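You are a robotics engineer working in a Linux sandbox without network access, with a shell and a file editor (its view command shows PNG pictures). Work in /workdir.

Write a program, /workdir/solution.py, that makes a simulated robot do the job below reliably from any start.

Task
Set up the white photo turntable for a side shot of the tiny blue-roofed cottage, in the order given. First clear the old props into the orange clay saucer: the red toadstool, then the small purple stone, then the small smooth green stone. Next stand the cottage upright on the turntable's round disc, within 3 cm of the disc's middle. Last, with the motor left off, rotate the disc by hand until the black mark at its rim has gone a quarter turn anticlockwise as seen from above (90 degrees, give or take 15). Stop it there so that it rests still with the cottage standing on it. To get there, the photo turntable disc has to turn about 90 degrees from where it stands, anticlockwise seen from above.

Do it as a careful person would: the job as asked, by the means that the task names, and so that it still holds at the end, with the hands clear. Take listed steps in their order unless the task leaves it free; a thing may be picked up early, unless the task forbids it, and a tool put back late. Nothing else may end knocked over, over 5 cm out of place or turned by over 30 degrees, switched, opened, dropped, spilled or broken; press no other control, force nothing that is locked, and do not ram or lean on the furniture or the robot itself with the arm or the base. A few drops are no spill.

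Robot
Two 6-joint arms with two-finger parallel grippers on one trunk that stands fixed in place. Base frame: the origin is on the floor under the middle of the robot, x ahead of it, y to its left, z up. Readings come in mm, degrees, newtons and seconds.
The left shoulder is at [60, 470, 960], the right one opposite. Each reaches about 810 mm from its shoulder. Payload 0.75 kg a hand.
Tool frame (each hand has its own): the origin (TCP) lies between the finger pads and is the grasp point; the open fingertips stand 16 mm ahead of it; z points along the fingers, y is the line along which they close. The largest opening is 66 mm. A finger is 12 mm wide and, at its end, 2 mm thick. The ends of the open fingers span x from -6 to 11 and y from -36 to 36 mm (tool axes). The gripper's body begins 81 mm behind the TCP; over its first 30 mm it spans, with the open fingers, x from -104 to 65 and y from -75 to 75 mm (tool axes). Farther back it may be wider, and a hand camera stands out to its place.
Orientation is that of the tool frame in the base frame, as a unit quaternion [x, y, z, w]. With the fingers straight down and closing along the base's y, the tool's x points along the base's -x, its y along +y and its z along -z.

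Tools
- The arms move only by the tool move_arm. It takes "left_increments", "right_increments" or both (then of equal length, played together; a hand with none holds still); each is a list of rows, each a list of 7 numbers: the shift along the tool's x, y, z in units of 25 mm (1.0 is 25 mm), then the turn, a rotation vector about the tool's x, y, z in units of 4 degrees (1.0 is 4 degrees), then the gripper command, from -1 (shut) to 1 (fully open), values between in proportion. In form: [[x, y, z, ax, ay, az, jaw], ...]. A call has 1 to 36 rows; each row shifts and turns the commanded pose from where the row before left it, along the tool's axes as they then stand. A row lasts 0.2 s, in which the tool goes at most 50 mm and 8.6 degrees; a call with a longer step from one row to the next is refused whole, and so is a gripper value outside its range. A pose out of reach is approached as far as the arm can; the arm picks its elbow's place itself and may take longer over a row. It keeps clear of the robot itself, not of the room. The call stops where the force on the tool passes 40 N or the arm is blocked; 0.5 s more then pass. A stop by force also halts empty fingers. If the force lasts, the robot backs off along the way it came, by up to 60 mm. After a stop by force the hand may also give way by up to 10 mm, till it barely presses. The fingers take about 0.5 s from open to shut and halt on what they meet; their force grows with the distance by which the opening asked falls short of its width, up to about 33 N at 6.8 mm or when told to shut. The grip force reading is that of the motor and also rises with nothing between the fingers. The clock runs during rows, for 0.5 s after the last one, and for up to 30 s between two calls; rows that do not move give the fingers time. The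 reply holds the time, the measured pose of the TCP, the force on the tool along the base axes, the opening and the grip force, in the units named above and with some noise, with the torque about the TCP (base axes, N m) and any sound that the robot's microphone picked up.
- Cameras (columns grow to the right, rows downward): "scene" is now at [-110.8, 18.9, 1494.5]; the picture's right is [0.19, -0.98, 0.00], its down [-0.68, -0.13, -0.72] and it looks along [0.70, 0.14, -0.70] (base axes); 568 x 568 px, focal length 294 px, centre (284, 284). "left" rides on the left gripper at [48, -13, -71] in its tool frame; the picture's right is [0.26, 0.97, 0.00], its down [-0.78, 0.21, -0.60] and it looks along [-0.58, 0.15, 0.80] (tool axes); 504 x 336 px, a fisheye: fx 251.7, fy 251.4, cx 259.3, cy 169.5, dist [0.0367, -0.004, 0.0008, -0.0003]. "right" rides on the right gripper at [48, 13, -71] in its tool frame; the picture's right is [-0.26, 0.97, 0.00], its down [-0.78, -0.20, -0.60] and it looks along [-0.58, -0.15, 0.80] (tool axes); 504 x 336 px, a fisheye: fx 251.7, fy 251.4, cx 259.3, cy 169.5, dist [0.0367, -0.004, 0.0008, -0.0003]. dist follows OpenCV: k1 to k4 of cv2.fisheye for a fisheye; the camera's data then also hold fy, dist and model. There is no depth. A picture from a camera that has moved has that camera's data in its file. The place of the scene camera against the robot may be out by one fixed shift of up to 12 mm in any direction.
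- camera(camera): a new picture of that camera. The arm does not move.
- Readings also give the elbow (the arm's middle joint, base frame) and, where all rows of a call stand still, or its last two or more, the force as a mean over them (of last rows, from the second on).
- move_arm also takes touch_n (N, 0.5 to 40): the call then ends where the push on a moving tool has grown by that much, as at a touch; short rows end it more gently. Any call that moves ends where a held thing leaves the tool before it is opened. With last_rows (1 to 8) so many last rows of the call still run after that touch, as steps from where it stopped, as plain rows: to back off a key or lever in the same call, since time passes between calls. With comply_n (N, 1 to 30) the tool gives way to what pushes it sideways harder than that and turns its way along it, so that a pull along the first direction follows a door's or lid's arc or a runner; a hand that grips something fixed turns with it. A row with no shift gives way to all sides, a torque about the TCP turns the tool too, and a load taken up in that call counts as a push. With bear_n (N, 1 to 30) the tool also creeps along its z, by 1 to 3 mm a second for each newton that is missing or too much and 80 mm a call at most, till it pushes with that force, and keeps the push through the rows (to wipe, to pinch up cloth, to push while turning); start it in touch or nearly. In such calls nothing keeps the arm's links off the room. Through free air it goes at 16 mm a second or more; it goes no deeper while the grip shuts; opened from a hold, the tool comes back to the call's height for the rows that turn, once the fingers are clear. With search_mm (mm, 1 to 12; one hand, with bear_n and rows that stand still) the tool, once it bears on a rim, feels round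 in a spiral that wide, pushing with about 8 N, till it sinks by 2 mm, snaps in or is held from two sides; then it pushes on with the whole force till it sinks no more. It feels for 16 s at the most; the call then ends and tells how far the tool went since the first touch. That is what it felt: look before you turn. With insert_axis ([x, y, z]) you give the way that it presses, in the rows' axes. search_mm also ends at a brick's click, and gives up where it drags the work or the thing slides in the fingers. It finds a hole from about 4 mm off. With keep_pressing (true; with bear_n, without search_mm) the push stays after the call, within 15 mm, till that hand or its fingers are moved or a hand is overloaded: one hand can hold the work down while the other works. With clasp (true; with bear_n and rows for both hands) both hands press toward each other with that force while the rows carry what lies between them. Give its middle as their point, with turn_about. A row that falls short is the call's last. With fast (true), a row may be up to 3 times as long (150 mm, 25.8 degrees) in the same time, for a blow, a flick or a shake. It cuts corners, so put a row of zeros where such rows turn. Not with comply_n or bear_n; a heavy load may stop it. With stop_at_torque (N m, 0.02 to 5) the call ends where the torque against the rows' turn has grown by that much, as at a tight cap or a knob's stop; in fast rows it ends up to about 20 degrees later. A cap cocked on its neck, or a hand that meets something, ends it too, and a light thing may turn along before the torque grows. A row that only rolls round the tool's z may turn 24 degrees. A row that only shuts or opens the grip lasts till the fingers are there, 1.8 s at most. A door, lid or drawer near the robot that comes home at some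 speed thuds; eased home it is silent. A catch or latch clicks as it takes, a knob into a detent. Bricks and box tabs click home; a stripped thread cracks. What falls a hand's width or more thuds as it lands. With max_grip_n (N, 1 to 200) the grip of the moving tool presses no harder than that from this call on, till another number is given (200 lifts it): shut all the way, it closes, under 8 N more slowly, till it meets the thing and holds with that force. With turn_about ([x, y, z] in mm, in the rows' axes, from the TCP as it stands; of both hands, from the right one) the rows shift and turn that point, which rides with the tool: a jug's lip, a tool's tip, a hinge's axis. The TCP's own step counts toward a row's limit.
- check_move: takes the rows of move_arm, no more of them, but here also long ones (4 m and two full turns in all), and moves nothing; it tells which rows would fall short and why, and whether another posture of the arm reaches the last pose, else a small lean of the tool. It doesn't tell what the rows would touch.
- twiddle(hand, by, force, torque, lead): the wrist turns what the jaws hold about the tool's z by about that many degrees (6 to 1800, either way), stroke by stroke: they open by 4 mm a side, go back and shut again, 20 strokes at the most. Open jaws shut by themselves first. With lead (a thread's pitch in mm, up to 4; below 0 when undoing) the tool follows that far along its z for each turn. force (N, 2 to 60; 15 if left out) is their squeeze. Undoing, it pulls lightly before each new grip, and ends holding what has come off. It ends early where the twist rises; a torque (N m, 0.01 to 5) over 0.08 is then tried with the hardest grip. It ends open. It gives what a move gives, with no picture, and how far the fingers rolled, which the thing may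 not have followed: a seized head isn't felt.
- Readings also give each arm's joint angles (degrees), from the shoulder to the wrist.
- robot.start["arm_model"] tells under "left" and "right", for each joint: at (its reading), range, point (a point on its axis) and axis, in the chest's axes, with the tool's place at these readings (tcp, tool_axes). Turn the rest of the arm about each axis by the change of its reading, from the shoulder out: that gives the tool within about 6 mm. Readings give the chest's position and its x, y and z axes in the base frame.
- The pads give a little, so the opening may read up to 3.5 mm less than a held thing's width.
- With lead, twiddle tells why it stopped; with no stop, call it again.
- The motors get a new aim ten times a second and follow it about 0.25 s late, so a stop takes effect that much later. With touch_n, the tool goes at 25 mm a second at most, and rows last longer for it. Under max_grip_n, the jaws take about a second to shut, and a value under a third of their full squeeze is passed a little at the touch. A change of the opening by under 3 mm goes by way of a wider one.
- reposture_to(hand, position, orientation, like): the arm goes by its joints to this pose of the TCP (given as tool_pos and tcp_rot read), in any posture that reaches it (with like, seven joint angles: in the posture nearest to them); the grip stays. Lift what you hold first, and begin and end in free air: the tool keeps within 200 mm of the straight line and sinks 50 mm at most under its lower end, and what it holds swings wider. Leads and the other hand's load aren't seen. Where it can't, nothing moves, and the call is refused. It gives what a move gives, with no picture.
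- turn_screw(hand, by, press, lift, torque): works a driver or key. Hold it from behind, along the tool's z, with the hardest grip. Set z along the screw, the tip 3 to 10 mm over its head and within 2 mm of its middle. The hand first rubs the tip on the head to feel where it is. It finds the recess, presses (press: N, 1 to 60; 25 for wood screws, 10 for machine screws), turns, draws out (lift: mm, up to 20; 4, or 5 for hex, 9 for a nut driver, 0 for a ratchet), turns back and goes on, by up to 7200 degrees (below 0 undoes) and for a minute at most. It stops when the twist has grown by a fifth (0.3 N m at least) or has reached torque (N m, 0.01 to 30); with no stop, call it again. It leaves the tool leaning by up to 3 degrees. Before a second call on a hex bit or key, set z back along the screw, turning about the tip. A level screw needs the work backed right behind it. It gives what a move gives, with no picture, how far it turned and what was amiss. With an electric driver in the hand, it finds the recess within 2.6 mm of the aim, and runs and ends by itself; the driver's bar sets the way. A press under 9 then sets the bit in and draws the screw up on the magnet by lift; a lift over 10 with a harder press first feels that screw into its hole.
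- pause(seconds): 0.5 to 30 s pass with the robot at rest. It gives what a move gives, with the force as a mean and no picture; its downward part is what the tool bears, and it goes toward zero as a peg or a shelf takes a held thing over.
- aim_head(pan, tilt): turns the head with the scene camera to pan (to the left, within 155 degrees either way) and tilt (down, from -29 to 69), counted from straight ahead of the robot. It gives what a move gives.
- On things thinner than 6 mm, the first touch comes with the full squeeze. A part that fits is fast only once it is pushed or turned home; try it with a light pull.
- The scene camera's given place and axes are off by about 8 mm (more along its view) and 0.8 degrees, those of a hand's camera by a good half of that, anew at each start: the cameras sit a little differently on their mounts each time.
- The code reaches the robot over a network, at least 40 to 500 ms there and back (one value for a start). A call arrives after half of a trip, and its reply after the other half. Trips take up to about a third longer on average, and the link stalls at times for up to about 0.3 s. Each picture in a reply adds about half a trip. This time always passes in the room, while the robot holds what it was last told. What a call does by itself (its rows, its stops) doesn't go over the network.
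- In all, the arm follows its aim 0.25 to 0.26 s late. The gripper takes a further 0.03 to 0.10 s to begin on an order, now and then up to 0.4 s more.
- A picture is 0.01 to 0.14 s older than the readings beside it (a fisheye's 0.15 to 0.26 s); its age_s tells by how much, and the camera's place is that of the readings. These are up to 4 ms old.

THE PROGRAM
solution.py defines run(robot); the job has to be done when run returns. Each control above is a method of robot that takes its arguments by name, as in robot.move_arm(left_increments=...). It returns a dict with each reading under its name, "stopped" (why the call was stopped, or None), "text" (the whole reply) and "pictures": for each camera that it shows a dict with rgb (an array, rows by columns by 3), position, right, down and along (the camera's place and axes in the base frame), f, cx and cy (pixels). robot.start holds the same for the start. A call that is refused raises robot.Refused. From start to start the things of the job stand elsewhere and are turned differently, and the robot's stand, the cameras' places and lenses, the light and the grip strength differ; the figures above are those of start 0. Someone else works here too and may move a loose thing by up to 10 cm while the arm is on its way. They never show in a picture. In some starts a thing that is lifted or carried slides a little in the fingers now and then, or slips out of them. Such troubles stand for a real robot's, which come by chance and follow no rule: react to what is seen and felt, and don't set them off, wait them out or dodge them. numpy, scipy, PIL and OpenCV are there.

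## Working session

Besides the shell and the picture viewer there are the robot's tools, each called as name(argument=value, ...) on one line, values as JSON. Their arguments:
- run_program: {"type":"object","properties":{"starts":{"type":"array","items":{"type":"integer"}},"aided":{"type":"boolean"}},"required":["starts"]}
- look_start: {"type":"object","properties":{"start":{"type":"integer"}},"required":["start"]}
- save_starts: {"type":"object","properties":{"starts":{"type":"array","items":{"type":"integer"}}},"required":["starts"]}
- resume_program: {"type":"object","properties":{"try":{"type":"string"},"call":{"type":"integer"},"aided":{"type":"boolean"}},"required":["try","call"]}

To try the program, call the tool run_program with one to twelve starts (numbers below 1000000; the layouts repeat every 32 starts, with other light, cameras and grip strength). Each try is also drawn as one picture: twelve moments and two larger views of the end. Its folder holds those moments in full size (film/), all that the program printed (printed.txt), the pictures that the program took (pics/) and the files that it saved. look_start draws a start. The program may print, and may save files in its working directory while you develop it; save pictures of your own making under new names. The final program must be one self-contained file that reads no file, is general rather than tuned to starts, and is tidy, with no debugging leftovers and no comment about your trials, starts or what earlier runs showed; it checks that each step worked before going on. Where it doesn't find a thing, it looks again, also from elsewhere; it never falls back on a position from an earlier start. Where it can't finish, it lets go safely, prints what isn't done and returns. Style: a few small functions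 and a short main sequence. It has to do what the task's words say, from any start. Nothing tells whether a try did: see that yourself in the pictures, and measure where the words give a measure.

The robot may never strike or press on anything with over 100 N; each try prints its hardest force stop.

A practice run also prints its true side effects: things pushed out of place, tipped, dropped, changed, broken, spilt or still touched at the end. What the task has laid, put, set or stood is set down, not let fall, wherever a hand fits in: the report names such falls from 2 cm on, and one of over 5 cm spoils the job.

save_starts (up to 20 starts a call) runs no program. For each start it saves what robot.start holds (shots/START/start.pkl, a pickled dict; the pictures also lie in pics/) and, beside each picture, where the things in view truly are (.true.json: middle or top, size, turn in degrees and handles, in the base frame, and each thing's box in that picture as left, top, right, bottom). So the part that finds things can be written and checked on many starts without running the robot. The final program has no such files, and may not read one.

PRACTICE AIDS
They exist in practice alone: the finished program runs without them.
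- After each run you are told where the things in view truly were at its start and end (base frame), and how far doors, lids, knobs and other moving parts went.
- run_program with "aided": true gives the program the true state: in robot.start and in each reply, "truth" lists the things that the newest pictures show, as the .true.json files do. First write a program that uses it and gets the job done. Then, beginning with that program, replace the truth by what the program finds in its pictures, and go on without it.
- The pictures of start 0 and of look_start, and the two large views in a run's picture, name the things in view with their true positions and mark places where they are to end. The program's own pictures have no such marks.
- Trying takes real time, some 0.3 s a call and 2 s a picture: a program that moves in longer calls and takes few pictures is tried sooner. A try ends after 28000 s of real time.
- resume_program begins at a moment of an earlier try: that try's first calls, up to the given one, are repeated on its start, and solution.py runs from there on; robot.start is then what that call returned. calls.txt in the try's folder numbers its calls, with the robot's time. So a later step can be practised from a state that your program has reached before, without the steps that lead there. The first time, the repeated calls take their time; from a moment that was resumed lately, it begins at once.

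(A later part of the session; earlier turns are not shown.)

```bash
cd /workdir && cat p2.py
```

```text
from p1 import *


# ---------------------------------------------------------------- arms

class Arm:
    """One arm, steered by its joints. offset and mount hold the errors of their readings and of its camera's seat."""

    def __init__(self, robot, hand):
        self.robot, self.hand, self.opening, self.parked, self.taken_from = robot, hand, OPEN, False, None
        self.shoulder = np.add(robot.start['arm_model'][hand]['point'][SHOULDER], robot.start['chest position'])
        self.rest = np.array([25 * np.sign(self.shoulder[1]), -11, 64, 0, 100, 0])
        self.read(robot.start)
        self.aim, self.offset = self.reading, np.zeros(6)
        self.mount = np.linalg.inv(self.pose) @ View(robot.start['pictures'][hand]).pose

    @property
    def joints(self):
        return self.reading + self.offset

    @property
    def pose(self):
        return self.pose_at(self.joints)

    @property
    def holding(self):
        return self.opening == 0 and 13 < self.width < 47

    def pose_at(self, joints):
        pose = frame(self.shoulder)
        for angle, axis, link in zip(joints, (Z, Y, Y, Z, Y, Z), (0, 0, UPPER_ARM, FOREARM, 0, HAND)):
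            pose = pose @ frame(link * Z, angle * axis)
        return pose

    def span(self, pose):
        """From the shoulder to the wrist."""
        return pose[..., :3, 3] - HAND * pose[..., :3, 2] - self.shoulder

    def solve(self, pose):
        """Joint angles for a tool pose, or for a row of them."""
        x, y, z = self.span(pose).T
        elbow = np.arccos(np.minimum(1, (x ** 2 + y ** 2 + z ** 2 - UPPER_ARM ** 2 - FOREARM ** 2) / (2 * UPPER_ARM * FOREARM)))
        shoulder = np.arctan2(np.hypot(x, y), z) - np.arctan2(FOREARM * np.sin(elbow), UPPER_ARM + FOREARM * np.cos(elbow))
        forearm = Rotation.from_euler('ZY', np.transpose([np.arctan2(y, x), shoulder + elbow]))
        wrist = (forearm.inv() * Rotation.from_matrix(pose[..., :3, :3])).as_euler('ZYZ')
        return np.degrees([np.arctan2(y, x), shoulder, elbow, *wrist.T]).T

    def solve_with(self, pose, shoulder):
        """Joint angles with the shoulder's given: the hand's lean gives way instead of its place."""
        def error(joints):
            miss = np.linalg.solve(pose, self.pose_at(joints))
            return np.r_[miss[:3, 3], 0.4 * turn_of(miss), 30 * (joints[SHOULDER] - shoulder)]

        return least_squares(error, self.solve(pose), xtol=1e-5, ftol=1e-5).x

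    def raised(self, pose, height, reach=REACH):
        """The pose lifted, and drawn towards the shoulder as far as the reach demands."""
        pose = frame(height * Z) @ pose
        span = self.span(pose)
        pose[:2, 3] += span[:2] * min(0, np.sqrt(reach ** 2 - span[2] ** 2) / np.linalg.norm(span[:2]) - 1)
        return pose

    def over(self, pose):
        """Where the hand waits before going down to a pose, with that place in its camera's view."""
        return self.raised(frame(-HOVER * pose[:3, 2] * (1, 1, 0)) @ pose, HOVER)

    def read(self, reply):
        """Take in the readings, and tell whether the call ran to its end."""
        turn = Rotation.from_quat(reply[self.hand + '_tcp_rot']).as_rotvec(degrees=True)
        self.reading = self.solve(frame(reply[self.hand + '_tool_pos'], turn))
        self.width = reply[self.hand + '_gripper_width']
        if reply['stopped']:
            self.aim = self.reading
            if 'left the tool' in reply['stopped']:
                raise Failure(f'something slipped out of the {self.hand} hand')
        return not reply['stopped']

    def steps_to(self, aim, count):
        poses = [self.pose_at(joints) for joints in np.linspace(self.aim, aim, count + 1)]
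        return np.array([(step[:3, 3], turn_of(step)) for step in np.linalg.solve(poses[:-1], poses[1:])])

    def play(self, aims, pace=6):
        """Send the motors through these aims, at pace mm a row. False if the arm was stopped."""
        rows = []
        for aim in aims:
            count = int(8 * (np.linalg.norm(self.steps_to(aim, 8), axis=2) / (pace, 8)).max()) + 1
            rows += [np.r_[shift / 25, turn / 4, 2 * self.opening / OPEN - 1].tolist() for shift, turn in self.steps_to(aim, count)]
            self.aim = aim
        return all(self.read(self.robot.move_arm(**{self.hand + '_increments': rows[first:first + 36]}, max_grip_n=20))
                   for first in range(0, len(rows), 36))

    def lag(self, joints):
        """How far the aim of each soft joint has to lie from these angles, by the way that it has to go."""
        load = np.linalg.norm((self.pose_at(joints)[:3, 3] - self.shoulder)[:2]) / 500
        sag, friction = np.array([(0, -1.3 * load, -0.5, 0, 0, 0), (0.12, 1.3 * load - 0.25, 0.3, 0.12, 0.12, 0.1)])
        return sag + friction * np.clip((joints - self.joints) / 0.15, -1, 1)

    def head_for(self, joints, pace=6, bias=0):
        return self.play([joints - self.offset + self.lag(joints) + bias], pace)

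    def follow(self, way, pace=30):
        """Go through these joint angles. The friction of shoulder and elbow turning against each other
        can set off a force stop; then they first both lift the hand, and both lower it after."""
        def by_crest(joints):
            crest = (self.joints + joints) / 2
            crest[[SHOULDER, ELBOW]] = np.minimum(self.joints, joints)[[SHOULDER, ELBOW]] - 2
            return self.head_for(crest, pace) and self.head_for(joints, pace / 2)

        for joints in way:
            if not (self.head_for(joints, pace) or by_crest(joints) or by_crest(joints)):
                raise Failure(f'the {self.hand} arm is held up')

    def settle(self, pose, tries):
        """Close the last millimetres by the readings, without the shoulder, which sticks most. False if a touch ends it."""
        bias = 0
        for _ in range(tries):
            if np.linalg.norm((pose - self.pose)[:3, 3]) > 1.8:
                joints = self.solve_with(pose, self.joints[SHOULDER])
                if not self.head_for(joints, bias=bias) or self.pose[2, 3] > pose[2, 3] + 8:
                    return False
                bias += (joints - self.joints) * (0.6, 0, 0.4, 0.6, 0.4, 0.6)
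        return True

    def lower(self, pose):
        pose = self.raised(pose, 0, STRETCH)
        self.follow([self.solve_with(frame(24 * Z) @ pose, self.solve(pose)[SHOULDER])], pace=15)
        if self.settle(frame(12 * Z) @ pose, 1):
            self.settle(pose, 3)

    def lift(self):
        start = self.pose
        self.settle(frame(28 * Z) @ start, 1)
        self.follow([self.solve(self.over(start))], pace=15)

    def grip(self, opening):
        self.opening = min(opening, OPEN)
        if not any(self.play([self.aim] * 3) for _ in range(3)):
            raise Failure(f'the {self.hand} fingers are held up')

    def jump(self, joints):
        """A long move high above the bench."""
        aim = joints - self.offset + self.lag(joints)
        pose = self.pose_at(aim)
        try:
            reply = self.robot.reposture_to(hand=self.hand, position=pose[:3, 3].tolist(), like=[0, 0, 0, 70, 0, 90, 0],
                                            orientation=Rotation.from_matrix(pose[:3, :3]).as_quat().tolist())
        except self.robot.Refused:
            self.follow([joints])
        else:
            self.aim = aim
            if not self.read(reply):
                self.follow([joints])
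        self.parked = joints is self.rest

    def withdraw(self):
        if not self.parked:
            if self.pose[2, 3] < CEILING - 20:
                heights = np.linspace(0, CEILING - self.pose[2, 3], 4)[1:]
                self.follow([self.solve(self.raised(self.pose, height)) for height in heights])
            self.jump(self.rest)

    def view(self):
        self.read(self.robot.pause(seconds=0.5))
        view = View(self.robot.camera(camera=self.hand)['pictures'][self.hand])
        view.pose, view.reading = self.pose @ self.mount, self.reading
        return view

    def gaze(self, target, back, swing, roll, height):
        """Look at a target from high up, standing back from it by so much."""
        heading = bearing(target - self.shoulder) + swing
        out = np.clip(np.linalg.norm((target - self.shoulder)[:2]) - back, 250, 540)
        pose = hand_pose(self.shoulder * (1, 1, 0) + out * toward(heading) + height * Z, heading, 0)
        sight = carry(np.linalg.inv(pose), target)
        tip = toward(bearing(sight) + 90) * np.degrees(np.arccos(sight[2] / np.linalg.norm(sight)))
        self.jump(self.solve(self.raised(pose @ frame(turn=tip) @ frame(turn=roll * Z) @ frame(turn=14 * Y), 0)))
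        return self.view()


# ---------------------------------------------------------------- the scene

ON_DISC, ON_BENCH = (0, 0, DISC), (-50, -330, BENCH)
# Where each hand looks from: the target in the turntable's frame, then the rest of Arm.gaze's arguments.
LOOKOUTS = {'left': [(ON_DISC, 90, -8, -70, 1130), (ON_DISC, 170, 8, 0, 1170), (ON_DISC, 60, 0, 70, 1110),
                     (ON_BENCH, 280, 0, 0, 1170), (ON_BENCH, 100, 0, -70, 1170), (ON_BENCH, 150, -10, 70, 1170)],
            'right': [(ON_BENCH, 220, 0, 0, 1180), (ON_BENCH, 60, 0, -70, 1160), (ON_BENCH, 100, 12, 70, 1160),
                      (ON_DISC, 250, 0, 0, 1160), (ON_BENCH, 140, -6, 30, 1170)]}


class Scene:
    """What the robot has seen: the turntable, what stands around it and where the loose things lie."""

    def __init__(self, robot):
        self.robot, self.arms = robot, [Arm(robot, hand) for hand in LOOKOUTS]
        self.head_error, self.places, self.fresh = frame(), {}, set()
        self.table = self.furniture = None

    def head_view(self):
        view = View(self.robot.camera(camera='scene')['pictures']['scene'])
        view.pose = view.pose @ self.head_error
        return view

    def level_at(self, point, thing):
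        """The height of what a thing would rest on there; None outside the work area."""
        x, y, _ = carry(np.linalg.inv(self.table), point)
        if max(abs(x), abs(y)) < HOUSING_HALF:
            return DISC if np.hypot(x, y) < DISC_RADIUS else HOUSING
        if thing is not SAUCER and SAUCER in self.places and apart(frame(point), self.places[SAUCER]) < 40:
            return SAUCER_FLOOR
        return BENCH if -197 < x < 190 and -650 < y < -HOUSING_HALF else None

    def look(self, view, *things, expected=None):
        """Note where the view shows these things, or all known ones, and return the ones that it shows."""
        seen = set()
        for thing in things or self.places:
            pose = find(view, thing, self.level_at, self.places[thing] if thing is expected else None)
            if pose is not None:
                for place in self.places.values() if thing is SAUCER else ():
                    if place[2, 3] == SAUCER_FLOOR:
                        place[:3, 3] += (pose - self.places[SAUCER])[:3, 3]
                self.places[thing] = frame(pose[:3, 3]) if thing.round else pose
                seen.add(thing)
        self.fresh |= seen
        return seen

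    def withdraw(self, but=None):
        for arm in self.arms:
            if arm is not but:
                arm.withdraw()

    def tour(self, arm):
        self.withdraw()
        arm.grip(OPEN)
        for target, *stance in LOOKOUTS[arm.hand]:
            yield arm.gaze(carry(self.table, target), *stance)

    def views(self):
        """One view after another: from the head, then from both hands' lookouts."""
        self.withdraw()
        yield self.head_view()
        for arm in self.arms:
            yield from self.tour(arm)

    def search(self, *things):
        """Look round till these things have all been seen since a hand last touched anything."""
        views = self.views()
        for thing in things:
            while thing not in self.fresh:
                view = next(views, None)
                if view is None:
                    raise Failure(f'the {thing.name} is nowhere to be seen')
                self.look(view, *{**self.places, thing: None})

    def examine_cottage(self):
        """Whether it stands or has fallen: the form and the pose on which the views from all sides agree best."""
        views, floor = list(self.views()), carry(self.table, grid(range(-195, 190, 6), range(-650, 160, 6), [0]))
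        feet = np.array([foot + level * Z for foot in floor if (level := self.level_at(foot, COTTAGE))])
        feet = feet[cKDTree([self.places[prop][:3, 3] for prop in PROPS]).query(feet)[0] > 30]
        fits = [fit_cottage(views, form, foot) for foot in cottage_spots(views, feet) for form in (COTTAGE, *FALLEN)]
        print('   votes', np.round([fit[0] for fit in fits], 2))  # DEV
        likeness, form, pose = max(fits, key=lambda fit: fit[0] * (0.75 if fit[1].tilt else 1))
        if likeness < 0.5:
            raise Failure('the cottage is nowhere to be seen')
        self.places = {thing: self.places[thing] for thing in (SAUCER, *PROPS)} | {form: pose}
        self.fresh.add(form)
        return form

    def obstacles(self, but, above=BENCH):
        points = np.vstack([self.furniture] + [carry(pose, thing.shape) for thing, pose in self.places.items() if thing is not but])
        return cKDTree(points[points[:, 2] > above + 3])


def face_turntable(scene):
    scene.withdraw()
    for pan, tilt in (2, 46), (15, 40), (-15, 40):
        scene.robot.aim_head(pan=pan, tilt=tilt)
        scene.table = find_turntable(scene.head_view())
        if scene.table is not None:
            return
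    raise Failure('the turntable is nowhere to be seen')


def calibrate(scene, head, tours):
    """Fit the errors of the joints and cameras so that all views agree on where the things lie."""
    views = [head] + sum(tours, [])
    sightings = [(view, thing, find(view, thing, scene.level_at)) for view in views for thing in THINGS]
    sightings = [(view, thing, pose, view.pixels(carry(pose, thing.middle))) for view, thing, pose in sightings if pose is not None]
    feet = {thing: np.median([s[2][:3, 3] for s in sightings if s[1] is thing], axis=0) for _, thing, _, _ in sightings}
    middles = {thing: np.append(foot[:2], DISC if foot[2] > BENCH + 50 else BENCH) + thing.middle for thing, foot in feet.items()}
    given, mounts = head.pose, [arm.mount for arm in scene.arms]
    tips = [list(find_fingertips(tour, mount)) for tour, mount in zip(tours, mounts)]
    spread = np.ravel([[10] * 3, [0.7] * 3] + [(1.5, 0.7, 0.7), (3, 2, 3), (4, 4, 6), [0.4] * 3] * 2 + [[100] * 3] * len(THINGS))

    def misfit(x):
        errors = (x * spread).reshape(-1, 3)
        scene.head_error = frame(*errors[:2])
        head.pose, misses = given @ scene.head_error, []
        for arm, own, mount, tour, seen in zip(scene.arms, (errors[2:6], errors[6:10]), mounts, tours, tips):
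            arm.offset, arm.mount = own[:2].ravel(), mount @ frame(*own[2:])
            for view in tour:
                view.pose = arm.pose_at(view.reading + arm.offset) @ arm.mount
            misses += list(tour[0].pixels(carry(tour[0].pose @ np.linalg.inv(arm.mount), FINGERTIPS)) - seen)
< truncated lines 302-316 >
... grid((-172, -162), range(80, 121, 10), BENCH + np.arange(32, 73, 10))
    backdrop = grid((165, 175, 185), range(-140, 141, 10), BENCH + np.arange(0, 320, 10))
    loose = [carry(pose, np.vstack([thing.shape, thing.shape * (1, 1, 0)])) for thing, pose in scene.places.items()]
    scene.furniture = np.vstack([carry(scene.table, np.vstack([housing()[0], disc, switch, backdrop])),
                                 find_plants(view, scene.table, loose), *find_jars(view, scene.table)])


def survey(scene):
    """Look round with all three cameras, make them agree, and map the bench."""
    face_turntable(scene)
    for _ in range(2):
        tours = [list(scene.tour(arm)) for arm in scene.arms]
        scene.withdraw()
        scene.head_error = frame()
        head = scene.head_view()
        if calibrate(scene, head, tours):
            break
    else:
        raise Failure('the cameras do not agree on where things lie')
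    scene.table = centre_turntable([head] + sum(tours, []), find_turntable(head))
    for thing in THINGS:
        if not any(scene.look(view, thing) for view in [head] + sum(tours, [])):
            scene.search(thing)
    map_furniture(scene, head)


# ---------------------------------------------------------------- planning

TURNED = np.add.outer(HEADINGS, HEADINGS) % 360 // HEADINGS[1]
HALFWAY = grid(range(-160, 100, 35), range(-390, -210, 35), [BENCH]), 95 * toward(np.arange(150, 300, 20)) + DISC * Z
NEAR_EDGE = -140


def hand_balls(arm, opening):
    """Balls that fill the hand: x, y, z in the tool frame, radius, and the room wanted round each."""
    fingers = [(4 - 0.05 * back + edge * (1 + 0.14 * back), side * (opening / 2 + 1 + 0.18 * back), 14 - back,
                4 + 0.17 * back, 6 + 0.1 * back) for side, edge, back in grid((-1, 1), (-1, 1), (0, 8, 18, 30, 45, 60, 78))]
    rail = grid((-27, 0, 24), np.linspace(-72, 72, 7), [-87], [8], [18])
    bracket = grid((-55, -80, -103), (-20, 20), (-104, -128), [10], [18])
    return np.vstack([fingers, rail, bracket, (*1.13 * arm.mount[:3, 3], 13, 15), grid([0], [0], (-140, -HAND), [45], [20])])


def crowding(arm, poses, balls, obstacles):
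    """For each tool pose: 0 where hand and forearm have all the room they want, 1 where they touch or the wrist can't bend so."""
    joints = arm.solve(poses)
    slope = np.radians(joints[:, [SHOULDER]])
    elbows = UPPER_ARM * (np.sin(slope) * toward(joints[:, WAIST]) + np.cos(slope) * Z)
    forearms = arm.shoulder + np.linspace(elbows, arm.span(poses), 8, axis=1)
    hands = np.einsum('nij,kj->nki', poses[:, :3, :3], balls[:, :3]) + poses[:, None, :3, 3]
    radius, room = np.vstack([balls[:, 3:], [(40, 20)] * 8]).T
    distance = obstacles.query(np.hstack([hands, forearms]), distance_upper_bound=90)[0]
    strained = (joints[:, WRIST] < 20) | (abs(joints[:, TWIST:]) > (100, 120, 160)).any(axis=1)
    return np.maximum(np.clip(1 - (distance - radius) / room, 0, 1).max(axis=1), strained)


def grip_costs(arm, thing, place, opening, obstacles):
    """The cost of each heading and lean of the hand at a thing in this place; infinite out of reach.
    A nearly straight elbow or wrist makes the hand unsteady."""
    poses = place @ thing.grips
    swivel = abs(wrap(HEADINGS + bearing(place[:, 0]) - bearing(place[:3, 3] - arm.shoulder)))[:, None]
    within = (np.linalg.norm(arm.span(poses), axis=2) < STRETCH) & (swivel < 110)
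    costs = np.where(within, ((LEANS / (45, 15)) ** 2).sum(axis=1) + 0.5 * (swivel / 90) ** 2, np.inf)
    if within.any():
        stages, joints = (poses[within], np.array([arm.over(pose) for pose in poses[within]])), arm.solve(poses[within])
        tight = np.max([crowding(arm, stage, hand_balls(arm, opening), obstacles) for stage in stages], axis=0)
        costs[within] += 3 * tight ** 2 / (1.02 - tight) + (36 / joints[:, ELBOW]) ** 3 + (28 / joints[:, WRIST]) ** 4
    return costs


def placing_costs(scene, arm, thing, spots, opening=None):
    """Costs by spot, by the thing's yaw there, and by heading and lean of the grip."""
    obstacles, opening = scene.obstacles(thing, spots[0][2]), opening or np.ptp(thing.shape[:, 0])
    return np.array([grip_costs(arm, thing, frame(spot), opening, obstacles)[TURNED] for spot in spots])


def free_spots(scene, thing, spots):
    spots = carry(scene.table, spots)
    return spots[scene.obstacles(thing, spots[0][2]).query(spots + 15 * Z)[0] > 32]


def final_spots(scene, thing):
    """The disc's middle for the cottage; a fallen one is stood up wherever there is room. The props go
    round the saucer a third of a turn apart, so that the last one has the side towards the right hand."""
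    if thing is COTTAGE:
        return [carry(scene.table, DISC * Z)]
    if thing.tilt:
        spots = HALFWAY[0] if scene.places[thing][2, 3] < HOUSING else np.vstack([DISC * Z, HALFWAY[1] * (0.6, 0.6, 1)])
        return free_spots(scene, thing, spots[spots[:, 0] > NEAR_EDGE]) + (COTTAGE.waist - thing.waist) * Z
    middle = scene.places[SAUCER][:3, 3] + (SAUCER_FLOOR - BENCH) * Z
    taken = {prop: scene.places[prop][:3, 3] - middle for prop in PROPS if prop is not thing and in_place(scene, prop)}
    thirds = [toward(bearing(place) - 120 * PROPS.index(prop)) for prop, place in taken.items()]
    start = bearing(sum(thirds)) if taken else bearing(scene.arms[1].shoulder - middle) + 120
    spots = 20 * toward(start + 120 * PROPS.index(thing) + np.arange(-30, 31, 15))
    room = np.array([min([31] + [np.linalg.norm(spot - place) for place in taken.values()]) for spot in spots])
    return middle + spots[room > room.max() - 1]


def halfway_costs(scene, thing, spots):
    """The free ones of these spots, and by spot and yaw the cost of taking the thing on from there."""
    spots, onward = free_spots(scene, thing, spots), []
    for arm in scene.arms:
        finish = placing_costs(scene, arm, thing, final_spots(scene, thing)).min(axis=(0, 1, 2))
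        onward.append(placing_costs(scene, arm, thing, spots, WIDE) + thing.awkward + (thing.righting + finish).min(axis=-1))
    near_edge = spots[:, 0, None] < scene.table[0, 3] + NEAR_EDGE
    return spots, (np.min(onward, axis=(0, 3, 4)) + 4 + 1.5 * near_edge)[..., None, None]


def cheapest(scene, thing, holds):
    """Of the holds (costs of grips, by arm), the best with its goal: (arm, grip, tool pose, level of the goal).
    Where no hand can do it in one go, the goal is a spot halfway to take it on from."""
    def options(spots, onward, tilting):
        for arm, hold in holds.items():
            tilted = hold[..., None] + tilting
            costs = tilted.min(axis=1) + placing_costs(scene, arm, thing, spots) + onward
            spot, yaw, heading, lean = np.unravel_index(costs.argmin(), costs.shape)
            goal = frame(spots[spot], HEADINGS[yaw] * Z)
            yield costs.min(), arm, (heading, tilted[heading, :, lean].argmin()), goal @ thing.grips[heading, lean], goal

    best = min(options(final_spots(scene, thing), 0, thing.righting), key=lambda option: option[0])
    for spots in HALFWAY:
        if best[0] > 8:
            best = min(best, *options(*halfway_costs(scene, thing, spots), thing.keeping), key=lambda option: option[0])
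    print('   plan', thing.name, round(best[0], 1), best[1].hand, HEADINGS[best[2][0]], LEANS[best[2][1]].tolist(), round(np.degrees(np.arccos(-best[3][2, 2]))), best[4][:3, 3].round(), round(best[1].solve(scene.places[thing] @ thing.grips[best[2]])[ELBOW]), round(best[1].solve(best[3])[ELBOW]))  # DEV
    if best[0] > 100:
        raise Failure(f'there is no room to handle the {thing.name}')
    return best[1:]


def travel(scene, arm, pose, thing):
    """Take the hand to hover over a pose, by the lowest way that is clear."""
    scene.withdraw(but=arm)
    goal, obstacles = arm.over(pose), scene.obstacles(thing)
    balls = np.vstack([hand_balls(arm, WIDE), (0, 0, 8, 20, 6)]) + (0, 0, 0, 0, 15)
    lowest, ways = min(max(arm.pose[2, 3], goal[2, 3]), CEILING), []
    for z, reach in (lowest, REACH), ((lowest + CEILING) / 2, REACH), (CEILING, REACH), (CEILING, REACH - 70):
        way = [arm.solve(arm.raised(end, max(0, z - end[2, 3]), reach)) for end in (arm.pose, goal)] + [arm.solve(goal)]
        poses = np.array([arm.pose_at(joints) for joints in np.linspace([arm.joints] + way[:-1], way, 12).reshape(-1, 6)])
        ways.append((crowding(arm, poses, balls, obstacles).max() + 0.05 * len(ways), way))
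    arm.parked = False
    if ways[0][0] > 0.3: print('   ways', np.round([100 * w[0] for w in ways]))  # DEV
    arm.follow(min(ways, key=lambda way: way[0])[1])


# ---------------------------------------------------------------- moving things

def in_place(scene, thing):
    if thing in PROPS:
        return apart(scene.places[thing], scene.places[SAUCER]) < 38
    return thing is COTTAGE and apart(scene.places[thing], scene.table) < 18


def approach(scene, thing):
    """Hover over the thing, planning anew till the hand's camera finds it where the plan has it."""
    for tolerance in 12, 12, 20, 45, 90:
        place = scene.places[thing]
        obstacles = scene.obstacles(thing, place[2, 3])
        arm, grip, *_ = cheapest(scene, thing, {arm: grip_costs(arm, thing, place, WIDE, obstacles) + thing.awkward for arm in scene.arms})
        arm.opening = WIDE
        travel(scene, arm, place @ thing.grips[grip], thing)
        if thing.tilt:
            likeness, _, pose = fit_cottage([arm.view()], thing, place[:3, 3])
            scene.places[thing] = pose if likeness > 0.1 else place
            print('   hover', round(likeness, 2), (pose - place)[:2, 3], round(bearing(pose[:, 0])))  # DEV
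        elif thing not in scene.look(arm.view(), expected=thing):
            raise Failure(f'the {thing.name} is not where it was')
        seen = scene.places[thing]
        turn = wrap(bearing(seen[:, 0]) - bearing(place[:, 0]), 180)
        if apart(seen, place) < 12 and abs(turn) < tolerance:
            return arm, grip, frame(seen[:3, 3], (bearing(place[:, 0]) + np.clip(turn, -12, 12)) * Z)
    raise Failure(f'the hand does not get over the {thing.name}')


def pick(scene, thing):
    arm, grip, place = approach(scene, thing)
    arm.taken_from = place @ thing.grips[grip]
    arm.lower(arm.taken_from)
    arm.grip(0)
    if not arm.holding:
        arm.grip(WIDE)
        raise Failure(f'the fingers missed the {thing.name}')
    arm.lift()
    return arm, grip


def set_down(arm, pose):
    arm.lower(frame(-2 * Z) @ pose)
    arm.grip(arm.width + 11)
    arm.lift()
    arm.grip(WIDE)


def put(scene, thing, arm, grip):
    hold = np.full(thing.grips.shape[:2], np.inf)
    hold[grip] = 0
    for _ in range(3):
        saucer, (*_, pose, goal) = scene.places[SAUCER], cheapest(scene, thing, {arm: hold})
        travel(scene, arm, pose, thing)
        if goal[2, 3] != SAUCER_FLOOR:
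            break
        if not scene.look(scene.head_view(), SAUCER):
            scene.look(arm.view(), SAUCER)
        if apart(saucer, scene.places[SAUCER]) < 8:
            pose[:3, 3] += (scene.places[SAUCER] - saucer)[:3, 3]
            break
    if not arm.holding:
        raise Failure(f'the {thing.name} slipped out')
    set_down(arm, pose)
    scene.places[thing], scene.fresh = goal, set()
    scene.look(arm.view(), expected=thing)


def let_go(scene):
    """Put back what a hand still holds, and take the hands away."""
    for arm in scene.arms:
        if arm.holding:
            travel(scene, arm, arm.taken_from, None)
            set_down(arm, arm.taken_from)
    scene.withdraw()
    scene.fresh = set()


def bring(scene, thing):
    """Move a thing till it is seen in its place, starting over after a mishap."""
    for _ in range(12):
        scene.search(SAUCER, thing)
        if in_place(scene, thing):
            return
        try:
            put(scene, thing, *pick(scene, thing))
        except Failure as mishap:
            print('Trying again:', mishap)
            let_go(scene)
        if thing not in PROPS:
            thing = scene.examine_cottage()
    raise Failure(f'the {thing.name} could not be put in its place')


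# ---------------------------------------------------------------- turning the disc

def disc_arm(scene):
    return min(scene.arms, key=lambda arm: apart(frame(arm.shoulder), scene.table))


def read_mark(scene, expected=180):
    """Look for the black mark at this bearing first, then all round the rim."""
    arm = disc_arm(scene)
    scene.withdraw()
    arm.grip(OPEN)
    for angle in expected + np.array([0, -50, 50, -110, 110, 180]):
        target = carry(scene.table, DISC * Z + 80 * toward(angle))
        mark = find_mark(arm.gaze(target, 100, 0, 0, 1150), scene.table)
        if mark is not None:
            return mark
    raise Failure('the black mark is nowhere to be seen')


def drag_disc(scene, angle, press):
    """Press the shut fingertips on the disc near its rim and draw them round its middle."""
    arm, middle = disc_arm(scene), carry(scene.table, DISC * Z)
    heading = bearing(middle - arm.shoulder)
    arc = middle - 100 * toward(heading + np.linspace(-angle, angle, int(abs(angle) / 6) + 2) / 2)
    lean = np.interp(np.linalg.norm(arc[0] - arm.shoulder), (480, 580), (10, 30))
    poses = [hand_pose(point, heading, lean) @ frame((-6, 0, -16)) for point in arc]
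    arm.opening = 0
    travel(scene, arm, poses[0], None)
    arm.lower(poses[0])
    lag = arm.lag(arm.joints) - arm.offset
    arm.play([arm.solve_with(frame(-press * Z) @ pose, arm.joints[SHOULDER]) + lag for pose in poses], pace=8)
    arm.lift()
    scene.fresh = set()


def turn_disc(scene, first_mark):
    """A quarter turn, counted from between where the mark stood at first and where picking things up has left it."""
    mark, press = read_mark(scene, first_mark), 10
    goal = first_mark + 90 + np.clip(wrap(mark - first_mark) / 2, -6, 6)
    for _ in range(8):
        missing = wrap(goal - mark)
        print('   mark', mark, missing)  # DEV
        if abs(missing) < 6:
            return
        angle = np.clip(missing + 3 * np.sign(missing), -100, 100)
        drag_disc(scene, angle, press)
        before, mark = mark, read_mark(scene, mark + angle)
        if wrap(mark - before) / angle < 0.6:
            press += 3
    raise Failure('the disc does not come to a quarter turn')


def check_all(scene):
    scene.search(*THINGS)
    for thing in PROPS + (COTTAGE,):
        if not in_place(scene, thing):
            raise Failure(f'the {thing.name} has left its place')


def run(robot):
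    scene = Scene(robot)
    try:
        survey(scene)
        first_mark = read_mark(scene)
        for thing in PROPS + (COTTAGE,):
            bring(scene, thing)
        turn_disc(scene, first_mark)
        check_all(scene)
    except (Failure, robot.Refused) as failure:
        print('Not done:', failure)
    with suppress(Failure, robot.Refused):
        let_go(scene)
```

```bash
cd /workdir && sed -n 296,322p p2.py; cat build.py; cat dev.py; cat t6.py; nproc; ls runs | tail -30
```

```text
        head.pose, misses = given @ scene.head_error, []
        for arm, own, mount, tour, seen in zip(scene.arms, (errors[2:6], errors[6:10]), mounts, tours, tips):
            arm.offset, arm.mount = own[:2].ravel(), mount @ frame(*own[2:])
            for view in tour:
                view.pose = arm.pose_at(view.reading + arm.offset) @ arm.mount
            misses += list(tour[0].pixels(carry(tour[0].pose @ np.linalg.inv(arm.mount), FINGERTIPS)) - seen)
        for view, thing, _, seen in sightings:
            middle = middles[thing] + errors[10 + THINGS.index(thing)] * (1, 1, 0)
            misses.append((view.pixels(middle) - seen) * (2.5 if view is head else 1))
        return np.append(misses, x)

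    x = np.full(len(spread), 0.1)
    for loss in 'soft_l1', 'cauchy':
        x = least_squares(misfit, x, loss=loss, f_scale=2, ftol=1e-4).x
    agreed = np.linalg.norm(misfit(x)[8:-len(x)].reshape(-1, 2), axis=1) < 3
    return all(sum(ok and s[0] in tour for ok, s in zip(agreed, sightings)) >= 10 for tour in tours)


def map_furniture(scene, view):
    disc = rings(*[(radius, DISC) for radius in range(5, DISC_RADIUS + 1, 10)])
    switch = grid((-172, -162), range(80, 121, 10), BENCH + np.arange(32, 73, 10))
    backdrop = grid((165, 175, 185), range(-140, 141, 10), BENCH + np.arange(0, 320, 10))
    loose = [carry(pose, np.vstack([thing.shape, thing.shape * (1, 1, 0)])) for thing, pose in scene.places.items()]
    scene.furniture = np.vstack([carry(scene.table, np.vstack([housing()[0], disc, switch, backdrop])),
                                 find_plants(view, scene.table, loose), *find_jars(view, scene.table)])


a=open('p1.py').read();b=open('p2.py').read().split('\n',1)[1]
s=''.join(l for l in (a+b).splitlines(True) if '# DEV' not in l)
open('solution.py','w').write(s);compile(s,'s','exec');print(len(s.splitlines()),'lines')
import sys; sys.path.insert(0,'/workdir')
import p2,p1,pickle,numpy as np,traceback
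from p2 import *
np.set_printoptions(precision=1,suppress=True,linewidth=200)
N={TOADSTOOL:'clay toadstool',PURPLE:'tumbled amethyst',GREEN:'tumbled jade',COTTAGE:'tiny cottage',SAUCER:'clay saucer'}
class Spy:
    def __init__(s,r): s.r=r;s.start=r.start;s.Refused=r.Refused;s.T={};s.t=0;s.f=open('dev.txt','w');s.shown={};s.note(r.start)
    def log(s,*a): print('%5.0f'%s.t,*a,file=s.f,flush=True)
    def note(s,rep):
        s.t=rep.get('time',s.t)
        if 'left_ft_force' in rep: s.last=rep
        for t in rep.get('truth',[]): s.T[t['name']]=t
        if rep.get('stopped'): s.log('STOPPED',rep['stopped'])
        for l in rep['text'].split('\n'):
            if any(w in l.lower() for w in('sound','thud','click','short')): s.log('TEXT',l[:200])
    def changes(s):
        for n,t in s.T.items():
            if n in N.values() or n=='photo turntable disc':
                k=(t['centre'],t.get('yaw',t.get('now')),t.get('tilt'))
                if s.shown.get(n)!=k: s.shown[n]=k;s.log('      TRUE',n,*k)
    def __getattr__(s,n):
        def f(**k):
            rep=getattr(s.r,n)(**k);s.note(rep)
            if n=='camera': s.pic=rep['pictures'][k['camera']];s.changes()
            return rep
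        return f
def run(robot,main=None):
    R=Spy(robot);V=[]
    def pr(*a):
        R.log(*a)
        if not str(a[0]).startswith('   '): print(*a)
    p2.print=pr
    def after(cls,name,fn):
        old=getattr(cls,name)
        def new(self,*a,**k):
            r=old(self,*a,**k);fn(self,r,*a,**k);return r
        setattr(cls,name,new)
    def vi(v,r,pic): v.n=len(V);V.append((v,pic,dict(R.T)))
    after(View,'__init__',vi)
    after(Arm,'lower',lambda a,r,p,*x,**k:R.log('   lower',a.hand,'err',(a.pose-p)[:3,3],turn_of(np.linalg.solve(p,a.pose)),'lag',a.aim-a.reading,'F',R.last[a.hand+'_ft_force']))
    after(Arm,'grip',lambda a,r,o:o!=OPEN and R.log('   grip',round(o),a.width,R.last[a.hand+'_finger_force'],a.pose[:3,3]))
    after(Arm,'lift',lambda a,r,*x:R.log('   lift',a.width,a.pose[:3,3]))
    tf=open('trace.txt','w');oldread=Arm.read
    def rd(a,rep):
        try: return oldread(a,rep)
        finally:
            if hasattr(a,'aim'):
                raw=np.array(rep[a.hand+'_joint angles'])[[0,1,3,4,5,6]]
                print('%5.1f'%rep['time'],a.hand[0],'aim',a.aim,'lag',a.aim-a.reading,'raw',raw[[1,2]],'p',a.pose[:3,3],'F',np.round(rep[a.hand+'_ft_force']).astype(int),'w',a.width,file=tf,flush=True)
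    Arm.read=rd
    def lk(s,r,v,*a,**k):
        if r or not a: R.log('   look',v.n,*['%s%s%d'%(t.name[:3],s.places[t][:3,3].round(),bearing(s.places[t][:,0])) for t in r])
        R.scene=s
    after(Scene,'look',lk)
    try: (main or p2.run)(R)
    except Exception: R.log(traceback.format_exc());raise
    finally:
        sc=getattr(R,'__dict__').get('scene')
        pickle.dump(dict(views=[(pic,v.pose,T) for v,pic,T in V],table=sc and sc.table,furniture=sc and sc.furniture,start=robot.start,arms=sc and [(a.offset,a.mount) for a in sc.arms]),open('log.pkl','wb'))
from p2 import *
import pickle,types,time,sys
from tab2 import truth
N={TOADSTOOL:'clay toadstool',PURPLE:'tumbled amethyst',GREEN:'tumbled jade',COTTAGE:'tiny cottage',SAUCER:'clay saucer'}
def mk(s):
    st=pickle.load(open(f'shots/{s}/start.pkl','rb'));T=truth(s);sc=Scene(types.SimpleNamespace(start=st))
    C=np.array(T['turntable disc'][0]['top'])*[1,1,0];sc.table=frame(C)
    for t,n in N.items(): e=T[n][0];sc.places[t]=frame((*e['centre'][:2],e['foot_top_z'][0]),0*Z if t.round else e['yaw']*Z)
    import p2
    jy=max([j['centre'][1] for j in T.get('clip jar',[])] or [C[1]-580])
    p2.find_jars=lambda v,t:[(C[0]-60,jy-d,BENCH)+rings(*grid((18,36,55),range(0,181,10))) for d in(0,160)]
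    p2.find_plants=lambda v,t,l:np.vstack([C+(215,y,BENCH)+rings(*grid((10,28),range(0,60,10)),*grid((15,30,45),range(55,140,15))) for y in(-320,-440,-560)]+[C+(60,-470,BENCH)+rings(*grid((15,32),(10,25)))])
    map_furniture(sc,None);return sc
if __name__=='__main__':
  for s in range(int(sys.argv[1]),32,2):
    sc=mk(s);t0=time.time();out='%2d'%s
    import p2;p2.print=lambda *a:L.append(a);L=[]
    for t in PROPS+(COTTAGE,):
        out+='|'
        for k in range(3):
            if in_place(sc,t): break
            ob=sc.obstacles(t,sc.places[t][2,3])
            try: arm,g,_,goal=cheapest(sc,t,{a:grip_costs(a,t,sc.places[t],WIDE,ob)+t.awkward for a in sc.arms})
            except Failure: out+='FAIL';break
            sc.places[t]=goal;a=L[-1];out+='%4.1f%s %3d %2d%s%2d e%2d/%2d '%(a[2],a[3][0],a[4]%180,a[5][0],'/+-'[np.sign(a[5][1])],a[6],a[8],a[9])
    print(out,' t%.0f'%(time.time()-t0),flush=True)
2
014_start129
014_start130
014_start131
014_start134
014_start140
014_start141
014_start155
014_start159
015_start160
015_start162
015_start166
015_start169
016_start193
016_start195
016_start204
016_start215
016_start219
016_start223
017_start226
017_start229
017_start234
017_start249
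018_start260
018_start264
018_start267
018_start270
018_start271
018_start275
018_start276
018_start280
```

```bash
cd /workdir && cp p1.py old/p1_e.py && cp p2.py old/p2_e.py && grep -h "lower" runs/018_*/dev.txt | awk '{print}' | cut -c1-150 | head -90
```

```text
   97    lower left err [ 0.1 -0.5  1. ] [-0.  -0.1  0.1] lag [ 0.1 -1.4 -0.  -0.2 -0.2  0.1] F [11.5, -4.0, 4.2]
  115    lower left err [ 0.9 -0.7  2.2] [-0.1 -0.2  0.1] lag [ 0.1 -1.7  0.5 -0.3 -0.5  0.2] F [13.7, -13.3, 5.2]
  154    lower left err [ 0.2 -0.2  0.3] [-0.1 -0.6  0.1] lag [ 0.1 -1.2  0.2 -0.3 -0.4 -0.1] F [10.9, -3.2, 7.2]
  172    lower left err [ 0.7 -0.4  2.4] [-0.3 -0.8 -0.1] lag [-0.  -1.4 -0.1 -0.2  0.1  0.3] F [19.1, -16.8, 5.4]
  206    lower right err [0.8 0.9 0.9] [0.1 0.1 0.1] lag [ 0.  -1.4  0.2 -0.5 -0.1  0.1] F [7.1, 10.7, 3.8]
  224    lower right err [0.8 0.4 2.2] [ 0.  -0.3  0. ] lag [ 0.1 -1.5 -0.  -0.   0.1  0. ] F [20.2, 20.4, 6.2]
  260    lower left err [ 0.5 -0.7  2.1] [ 0.  -0.2 -0.1] lag [ 0.1 -1.5  0.6  0.  -0.6  0.1] F [4.2, -4.5, 3.1]
  276    lower left err [ 0.8 -0.7  3.9] [-0.1 -0.7 -0.2] lag [ 0.1 -1.2  0.8  0.3 -0.6 -0.1] F [17.4, -8.0, 12.9]
  361    lower left err [1.2 0.2 1.8] [-0.  -0.6 -0. ] lag [-0.  -1.1  0.3 -0.1 -0.2 -0.1] F [10.1, -1.3, 6.9]
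   90    lower left err [-0.2  0.1  0.6] [-0.2 -0.1 -0. ] lag [ 0.1 -1.4 -0.  -0.2 -0.4  0.3] F [12.7, -3.3, 4.6]
  106    lower left err [-0.   0.4  0.2] [0.1 0.2 0.1] lag [-0.1 -1.6  0.2  0.3 -0.6 -0.4] F [8.7, -10.7, 1.7]
  135    lower left err [ 0.5 -0.5  1.6] [ 0.4 -0.1 -0. ] lag [-0.  -1.5  0.3  0.5 -0.4 -0.2] F [11.6, -5.1, 5.7]
  152    lower left err [ 1.  -0.8  2.1] [-0.3 -0.7  0.1] lag [-0.2 -1.3  0.3  0.  -0.4 -0.1] F [10.5, -9.8, 6.1]
  184    lower right err [ 0.7 -0.2  0.7] [ 0.2 -0.1  0.2] lag [ 0.1 -1.4  0.2 -0.  -0.4 -0.1] F [8.2, 10.2, 3.4]
  246    lower right err [ 0.5 -0.1 -0.2] [0.1 0.2 0.1] lag [-0.1 -1.6 -0.1  0.4 -0.1 -0.4] F [13.6, 12.4, 3.6]
  262    lower right err [0.9 0.4 3.8] [-0.1 -0.4  0.3] lag [ 0.1 -1.1  0.1  0.   0.3  0.2] F [0.7, 0.5, 1.4]
  299    lower left err [-0.1  0.1  0.7] [-0.1  0.2 -0.1] lag [ 0.  -1.8  0.2  0.3 -0.7 -0.2] F [6.8, -5.7, 0.5]
  313    lower left err [-0.2 -0.8  1.4] [-0.1 -0.3  0.4] lag [-0.1 -1.3  0.1 -0.1 -0.5 -0.2] F [11.4, -1.6, 5.7]
  390    lower left err [0.9 0.4 1.7] [-0.2 -0.8 -0.1] lag [-0.  -1.1  0.3 -0.2 -0.1 -0.1] F [15.4, -2.6, 9.0]
   91    lower left err [-0.5  0.4 -0.9] [-0.1 -0.4  0. ] lag [ 0.1 -1.2 -0.2 -0.1 -0.2  0.2] F [11.4, -5.1, 5.1]
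  108    lower left err [ 0.1 -0.4  0.4] [-0.   0.2 -0. ] lag [ 0.  -1.4  0.1  0.2 -0.2 -0. ] F [12.2, -16.6, 6.3]
  144    lower left err [0.8 0.1 0.8] [-0.2 -0.  -0.2] lag [-0.  -1.3 -0.2 -0.   0.1  0.1] F [11.7, -6.3, 6.5]
  160    lower left err [ 0.4 -0.7  1.1] [-0.1 -0.5  0.1] lag [ 0.1 -1.3  0.  -0.2 -0.  -0. ] F [12.4, -16.6, 6.7]
  188    lower right err [-0.8  0.7  0.8] [-0.3  0.   0. ] lag [-0.2 -1.4 -0.1 -0.2 -0.3  0.1] F [4.5, 4.1, 2.0]
  206    lower right err [ 1.4  1.6 10.6] [-0.2 -0.7 -0.1] lag [-0.  -0.8  0.3  0.1 -0.3  0.3] F [10.1, 15.2, 9.2]
  236    lower left err [-0.5  0.3  0.3] [-0.1  0.3 -0.3] lag [ 0.2 -2.   0.2  0.7 -0.8 -0.4] F [11.2, -15.4, 0.2]
  253    lower left err [ 0.8 -0.4  2.6] [ 0.8 -0.3 -0. ] lag [ 0.2 -1.2  0.4 -0.2 -0.5 -0.3] F [8.5, -9.5, 4.9]
  329    lower left err [0.5 0.2 0.9] [-0.2 -0.6 -0.1] lag [-0.  -1.1  0.1 -0.1 -0.3  0.1] F [11.8, -1.4, 8.1]
   90    lower left err [ 0.6 -0.1  1.2] [-0.4 -0.6  0.2] lag [-0.1 -1.1  0.2  0.1 -0.4 -0.2] F [10.4, -3.1, 3.7]
  104    lower left err [ 1.3 -2.2  9.4] [-0.1 -0.4  0.1] lag [ 0.2 -1.6  1.2 -0.  -1.2 -0.1] F [7.1, -9.8, 4.1]
  147    lower left err [ 0.4 -0.4  1.7] [-0.7 -0.3 -0. ] lag [ 0.  -1.2  0.1 -0.2 -0.3  0.3] F [11.8, -2.2, 4.9]
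  163    lower left err [ 0.6 -1.4  2.1] [-0.1 -0.1 -0.1] lag [ 0.2 -1.4  0.4  0.1  0.1  0. ] F [6.0, -8.1, 4.5]
  204    lower right err [0.7 1.5 1.9] [-0.1  0.2  0.3] lag [ 0.2 -1.3  0.9 -0.8 -0.5  0.5] F [2.9, 6.5, 3.0]
  219    lower right err [ 1.6  2.4 20.8] [0.  0.4 0.1] lag [ 0.2 -1.7  1.5 -0.5 -1.   0.5] F [5.5, 8.8, 5.5]
  264    lower left err [-1.2 -1.3  9. ] [ 1.4  0.1 -0.9] lag [ 0.3 -1.   0.1  0.3 -0.6  0.2] F [9.1, -11.8, 4.3]
  366    lower left err [2.2 0.4 8.4] [-0.3 -0.6 -0.1] lag [-0.3 -1.3  1.   0.1 -1.  -0.2] F [10.5, -8.2, 5.4]
  386    lower left err [ 2.4 -2.8  4.3] [ 0.1 -0.8 -0.8] lag [-0.1 -1.1  0.9 -0.7 -0.3  0.6] F [7.6, -15.8, 3.2]
  484    lower left err [ 0.5 -0.9  1. ] [-0.4 -0.2 -0.1] lag [ 0.1 -1.3  0.3 -0.2 -0.2  0.2] F [7.2, -9.6, 3.2]
  564    lower left err [0.5 0.5 1.2] [ 0.1  0.2 -0.4] lag [ 0.  -1.3  0.1  0.1 -0.4  0. ] F [8.6, -11.8, 2.3]
  583    lower left err [ 0.1 -0.3 -0.5] [ 0.2  0.  -0.1] lag [-0.  -1.4 -0.2 -0.   0.2  0.1] F [5.9, -14.5, 4.0]
  666    lower left err [ 0.3  0.3 -0.4] [ 0.  -0.2  0.1] lag [-0.  -1.4  0.1 -0.2 -0.3 -0.1] F [8.8, -11.9, 4.2]
  685    lower left err [ 2.3 -1.8  6.1] [ 2.6  0.5 -0.3] lag [ 0.2 -0.9  0.4 -0.6 -0.6 -0.2] F [2.2, -11.8, 6.3]
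  772    lower left err [ 0.5  0.1 -0.6] [-0.3 -0.5  0. ] lag [-0.1 -1.5  0.   0.  -0.1  0. ] F [10.2, -13.2, 4.0]
  788    lower left err [ 0.5 -0.4  1.3] [ 0.1 -0.3  0. ] lag [-0.1 -1.2  0.4  0.3 -0.4 -0.3] F [10.6, -4.5, 7.0]
  862    lower left err [0.5 0.1 1. ] [-0.1 -0.3  0.1] lag [-0.1 -1.1  0.4  0.3 -0.5 -0.4] F [8.8, -2.0, 6.4]
  109    lower left err [ 0.1 -0.2  0.2] [-0.   0.3  0.1] lag [-0.  -1.3 -0.1  0.1 -0.2 -0.1] F [11.1, -4.5, 4.6]
  126    lower left err [ 0.4 -0.6  2.2] [-0.   0.2  0.1] lag [ 0.  -1.4  0.3 -0.  -0.6 -0.1] F [9.6, -9.3, 5.0]
  156    lower left err [ 0.7 -0.2  0.3] [-0.1  0.2 -0. ] lag [ 0.2 -1.3  0.4 -0.2 -0.2 -0.1] F [7.5, -2.5, 5.9]
  173    lower left err [ 1.2 -3.3  8.5] [-0.  -0.4  0.1] lag [ 0.1 -1.   0.9  0.1 -0.9  0.1] F [8.8, -10.2, 9.7]
  195    lower left err [ 0.8 -0.9  2.4] [ 0.   0.1 -0.1] lag [-0.1 -1.8  1.   0.1 -0.8 -0.3] F [9.0, -9.2, 3.6]
  212    lower left err [ 1.4 -1.1  2.9] [ 0.4 -0.2 -0.1] lag [ 0.1 -1.3  0.5 -0.5 -0.2 -0.2] F [12.0, -17.6, 9.0]
  246    lower left err [-0.3 -0.4 -0.7] [-0.  -0.4  0.2] lag [ 0.2 -1.6  0.3  0.2 -0.3 -0.2] F [16.1, -20.2, 4.8]
  262    lower left err [-0.4 -0.3  0.2] [0.1 0.1 0.2] lag [ 0.2 -1.2 -0.1  0.5 -0.3 -0.6] F [11.5, -8.3, 6.3]
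  342    lower left err [0.4 0.5 1. ] [-0.3 -0.4  0.1] lag [-0.1 -1.2  0.1 -0.2 -0.4 -0. ] F [8.5, -0.8, 5.7]
   99    lower left err [0.3 0.2 1.5] [-0.  -0.4  0.1] lag [-0.  -1.6  0.3 -0.2 -0.6 -0.3] F [12.2, -4.3, 5.2]
  117    lower left err [ 0.  -0.7  1.7] [ 0.1  0.1 -0.1] lag [-0.  -1.5  0.2  0.5 -0.4 -0.5] F [7.1, -10.5, 2.6]
  156    lower left err [-0.4 -0.4  0.6] [-0.1 -0.2  0.2] lag [ 0.1 -1.3 -0.1 -0.1 -0.4 -0. ] F [10.6, -3.3, 4.9]
  174    lower left err [ 0.6 -0.7  2.5] [ 0.7 -0.5  0.1] lag [-0.  -1.3  0.2  0.1 -0.2 -0.1] F [10.3, -14.8, 5.2]
  213    lower right err [-0.   0.9  1.4] [-0.2  0.4  0.1] lag [-0.1 -1.3  0.1 -0.4 -0.3  0.3] F [8.5, 8.5, 2.2]
  233    lower right err [0.3 1.3 2.3] [ 0.7 -0.8  0.3] lag [-0.1 -1.4 -0.1 -0.6  0.4 -0.4] F [9.3, 12.1, 2.2]
  275    lower left err [-0.7 -0.7  1. ] [ 0.1  0.1 -0.1] lag [ 0.2 -2.   0.4  0.7 -0.7 -0.5] F [8.5, -12.4, 0.4]
  294    lower left err [ 0.1 -0.1  2.1] [-1.  -0.3 -0.2] lag [-0.1 -1.4  0.1  0.2 -0.3  0.4] F [4.2, 0.9, 1.3]
  383    lower left err [0.1 0.4 1.2] [-0.1 -0.3 -0. ] lag [-0.1 -1.3  0.1 -0.1 -0.4  0.1] F [11.7, -2.3, 6.4]
  414    lower left err [0.8 0.2 0.8] [-0.  -0.3 -0.1] lag [-0.1 -1.2  0.1  0.  -0.2  0. ] F [14.3, -3.2, 10.6]
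   90    lower left err [0.2 0.3 0.7] [ 0.2 -0.2 -0.1] lag [-0.  -1.4  0.2  0.3 -0.5 -0.2] F [10.6, -9.7, 5.2]
  106    lower left err [ 0.6 -1.5  4.2] [-0.1 -0.3 -0.1] lag [ 0.3 -1.7  0.5 -0.9 -0.1  1. ] F [8.1, -13.0, 1.9]
  136    lower left err [ 0.7 -0.8  1.4] [ 0.4 -0.4 -0.2] lag [ 0.2 -1.2  0.1  0.  -0.3  0.1] F [11.0, -6.0, 6.0]
  153    lower left err [ 0.8 -1.1  4.6] [-0.6 -1.1  0.1] lag [-0.1 -1.4  0.4  0.2 -0.2  0. ] F [19.3, -21.1, 7.7]
  184    lower right err [ 0.1 -0.4  1. ] [0.5 0.3 0.2] lag [-0.1 -1.7  0.1  0.2 -0.6 -0.3] F [15.2, 11.5, 2.8]
  198    lower right err [1.5 1.2 2.1] [0.1 0.2 0. ] lag [ 0.2 -1.5  0.5 -0.3  0.   0.3] F [10.4, 10.4, 3.0]
  239    lower right err [ 0.5 -1.   0.6] [-0.4 -0.  -0.1] lag [-0.2 -1.9  0.3 -0.7 -0.8  0.7] F [2.8, 2.9, -1.2]
  260    lower right err [0.5 0.8 2.8] [-0.2 -0.3  0.3] lag [-0.1 -1.7  0.4  0.2 -0.3 -0.1] F [8.5, 16.3, 2.4]
  340    lower left err [ 0.4 -0.3  1. ] [-0.3 -0.1 -0.2] lag [ 0.  -1.4  0.   0.2 -0.2  0.2] F [9.5, -14.0, 4.3]
  354    lower left err [0.2 1.2 1. ] [ 0.1 -0.2 -0. ] lag [-0.3 -1.6  0.2  0.2 -0.6 -0.3] F [15.4, -5.6, 6.7]
  432    lower left err [ 0.5 -0.8  1.1] [ 0.1 -0.8 -0.2] lag [-0.  -1.3  0.2 -0.  -0.2  0.1] F [4.3, -0.7, 0.4]
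  460    lower left err [-0.5 -0.2  1.5] [-0.   0.1  0.1] lag [ 0.1 -1.3  0.1 -0.1 -0.6  0. ] F [12.5, -4.1, 6.2]
   86    lower left err [-0.2 -0.4 -0.4] [ 0.3 -0.5 -0.1] lag [ 0.1 -1.5 -0.1 -0.3 -0.3  0.4] F [10.8, -8.7, 4.7]
  105    lower left err [-0.4 -1.1  2.2] [ 0.1 -0.4  0.5] lag [ 0.5 -1.5  0.2 -0.6 -0.4 -0.5] F [3.1, -12.0, 5.2]
  136    lower left err [ 0.4  0.2 -0. ] [-0.6 -0.3  0.1] lag [-0.1 -1.4  0.1 -0.  -0.3 -0.1] F [13.1, -4.5, 5.6]
  155    lower left err [ 1.7 -0.4  2.8] [ 0.5 -0.6 -0.2] lag [-0.2 -1.5  0.6 -0.6 -0.4  0.3] F [12.6, -23.5, 8.0]
  185    lower right err [-0.2  0.3 -0.3] [-0.1  0.3  0. ] lag [-0.2 -1.3 -0.   0.1 -0.2 -0.1] F [9.5, 6.7, 2.6]
  200    lower right err [0.6 0.4 2.4] [ 0.1 -0.1  0. ] lag [ 0.1 -1.4  0.6 -0.  -0.6 -0.3] F [2.5, 2.7, 3.2]
  232    lower right err [-0.1  0.8  1.2] [0.4 0.4 0.2] lag [ 0.  -1.9  0.5 -0.5 -0.6  0.4] F [10.5, 11.3, 2.5]
  256    lower right err [1.1 1.  3.6] [ 0.3 -0.5  0. ] lag [-0.3 -1.3  0.7  0.7 -0.8  0.4] F [1.6, 6.0, 5.7]
  347    lower left err [-0.3 -0.1 -0.5] [ 0.2 -0.3 -0. ] lag [ 0.  -1.8  0.1  0.2 -0.3 -0.1] F [9.1, -17.7, 2.5]
  362    lower left err [-0.   0.3  0.8] [-0.1 -0.1 -0.1] lag [ 0.1 -1.4  0.2 -0.5 -0.5  0.7] F [13.2, -5.3, 5.1]
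  437    lower left err [ 0.2 -0.4  1.2] [ 0.  -0.3  0. ] lag [ 0.1 -1.2  0.2 -0.2 -0.4  0.1] F [13.9, -4.8, 10.2]
  463    lower left err [1.3 0.1 1. ] [-0.1 -0.5 -0.1] lag [-0.2 -1.2  0.2  0.2 -0.2  0. ] F [13.7, -5.5, 11.1]
```

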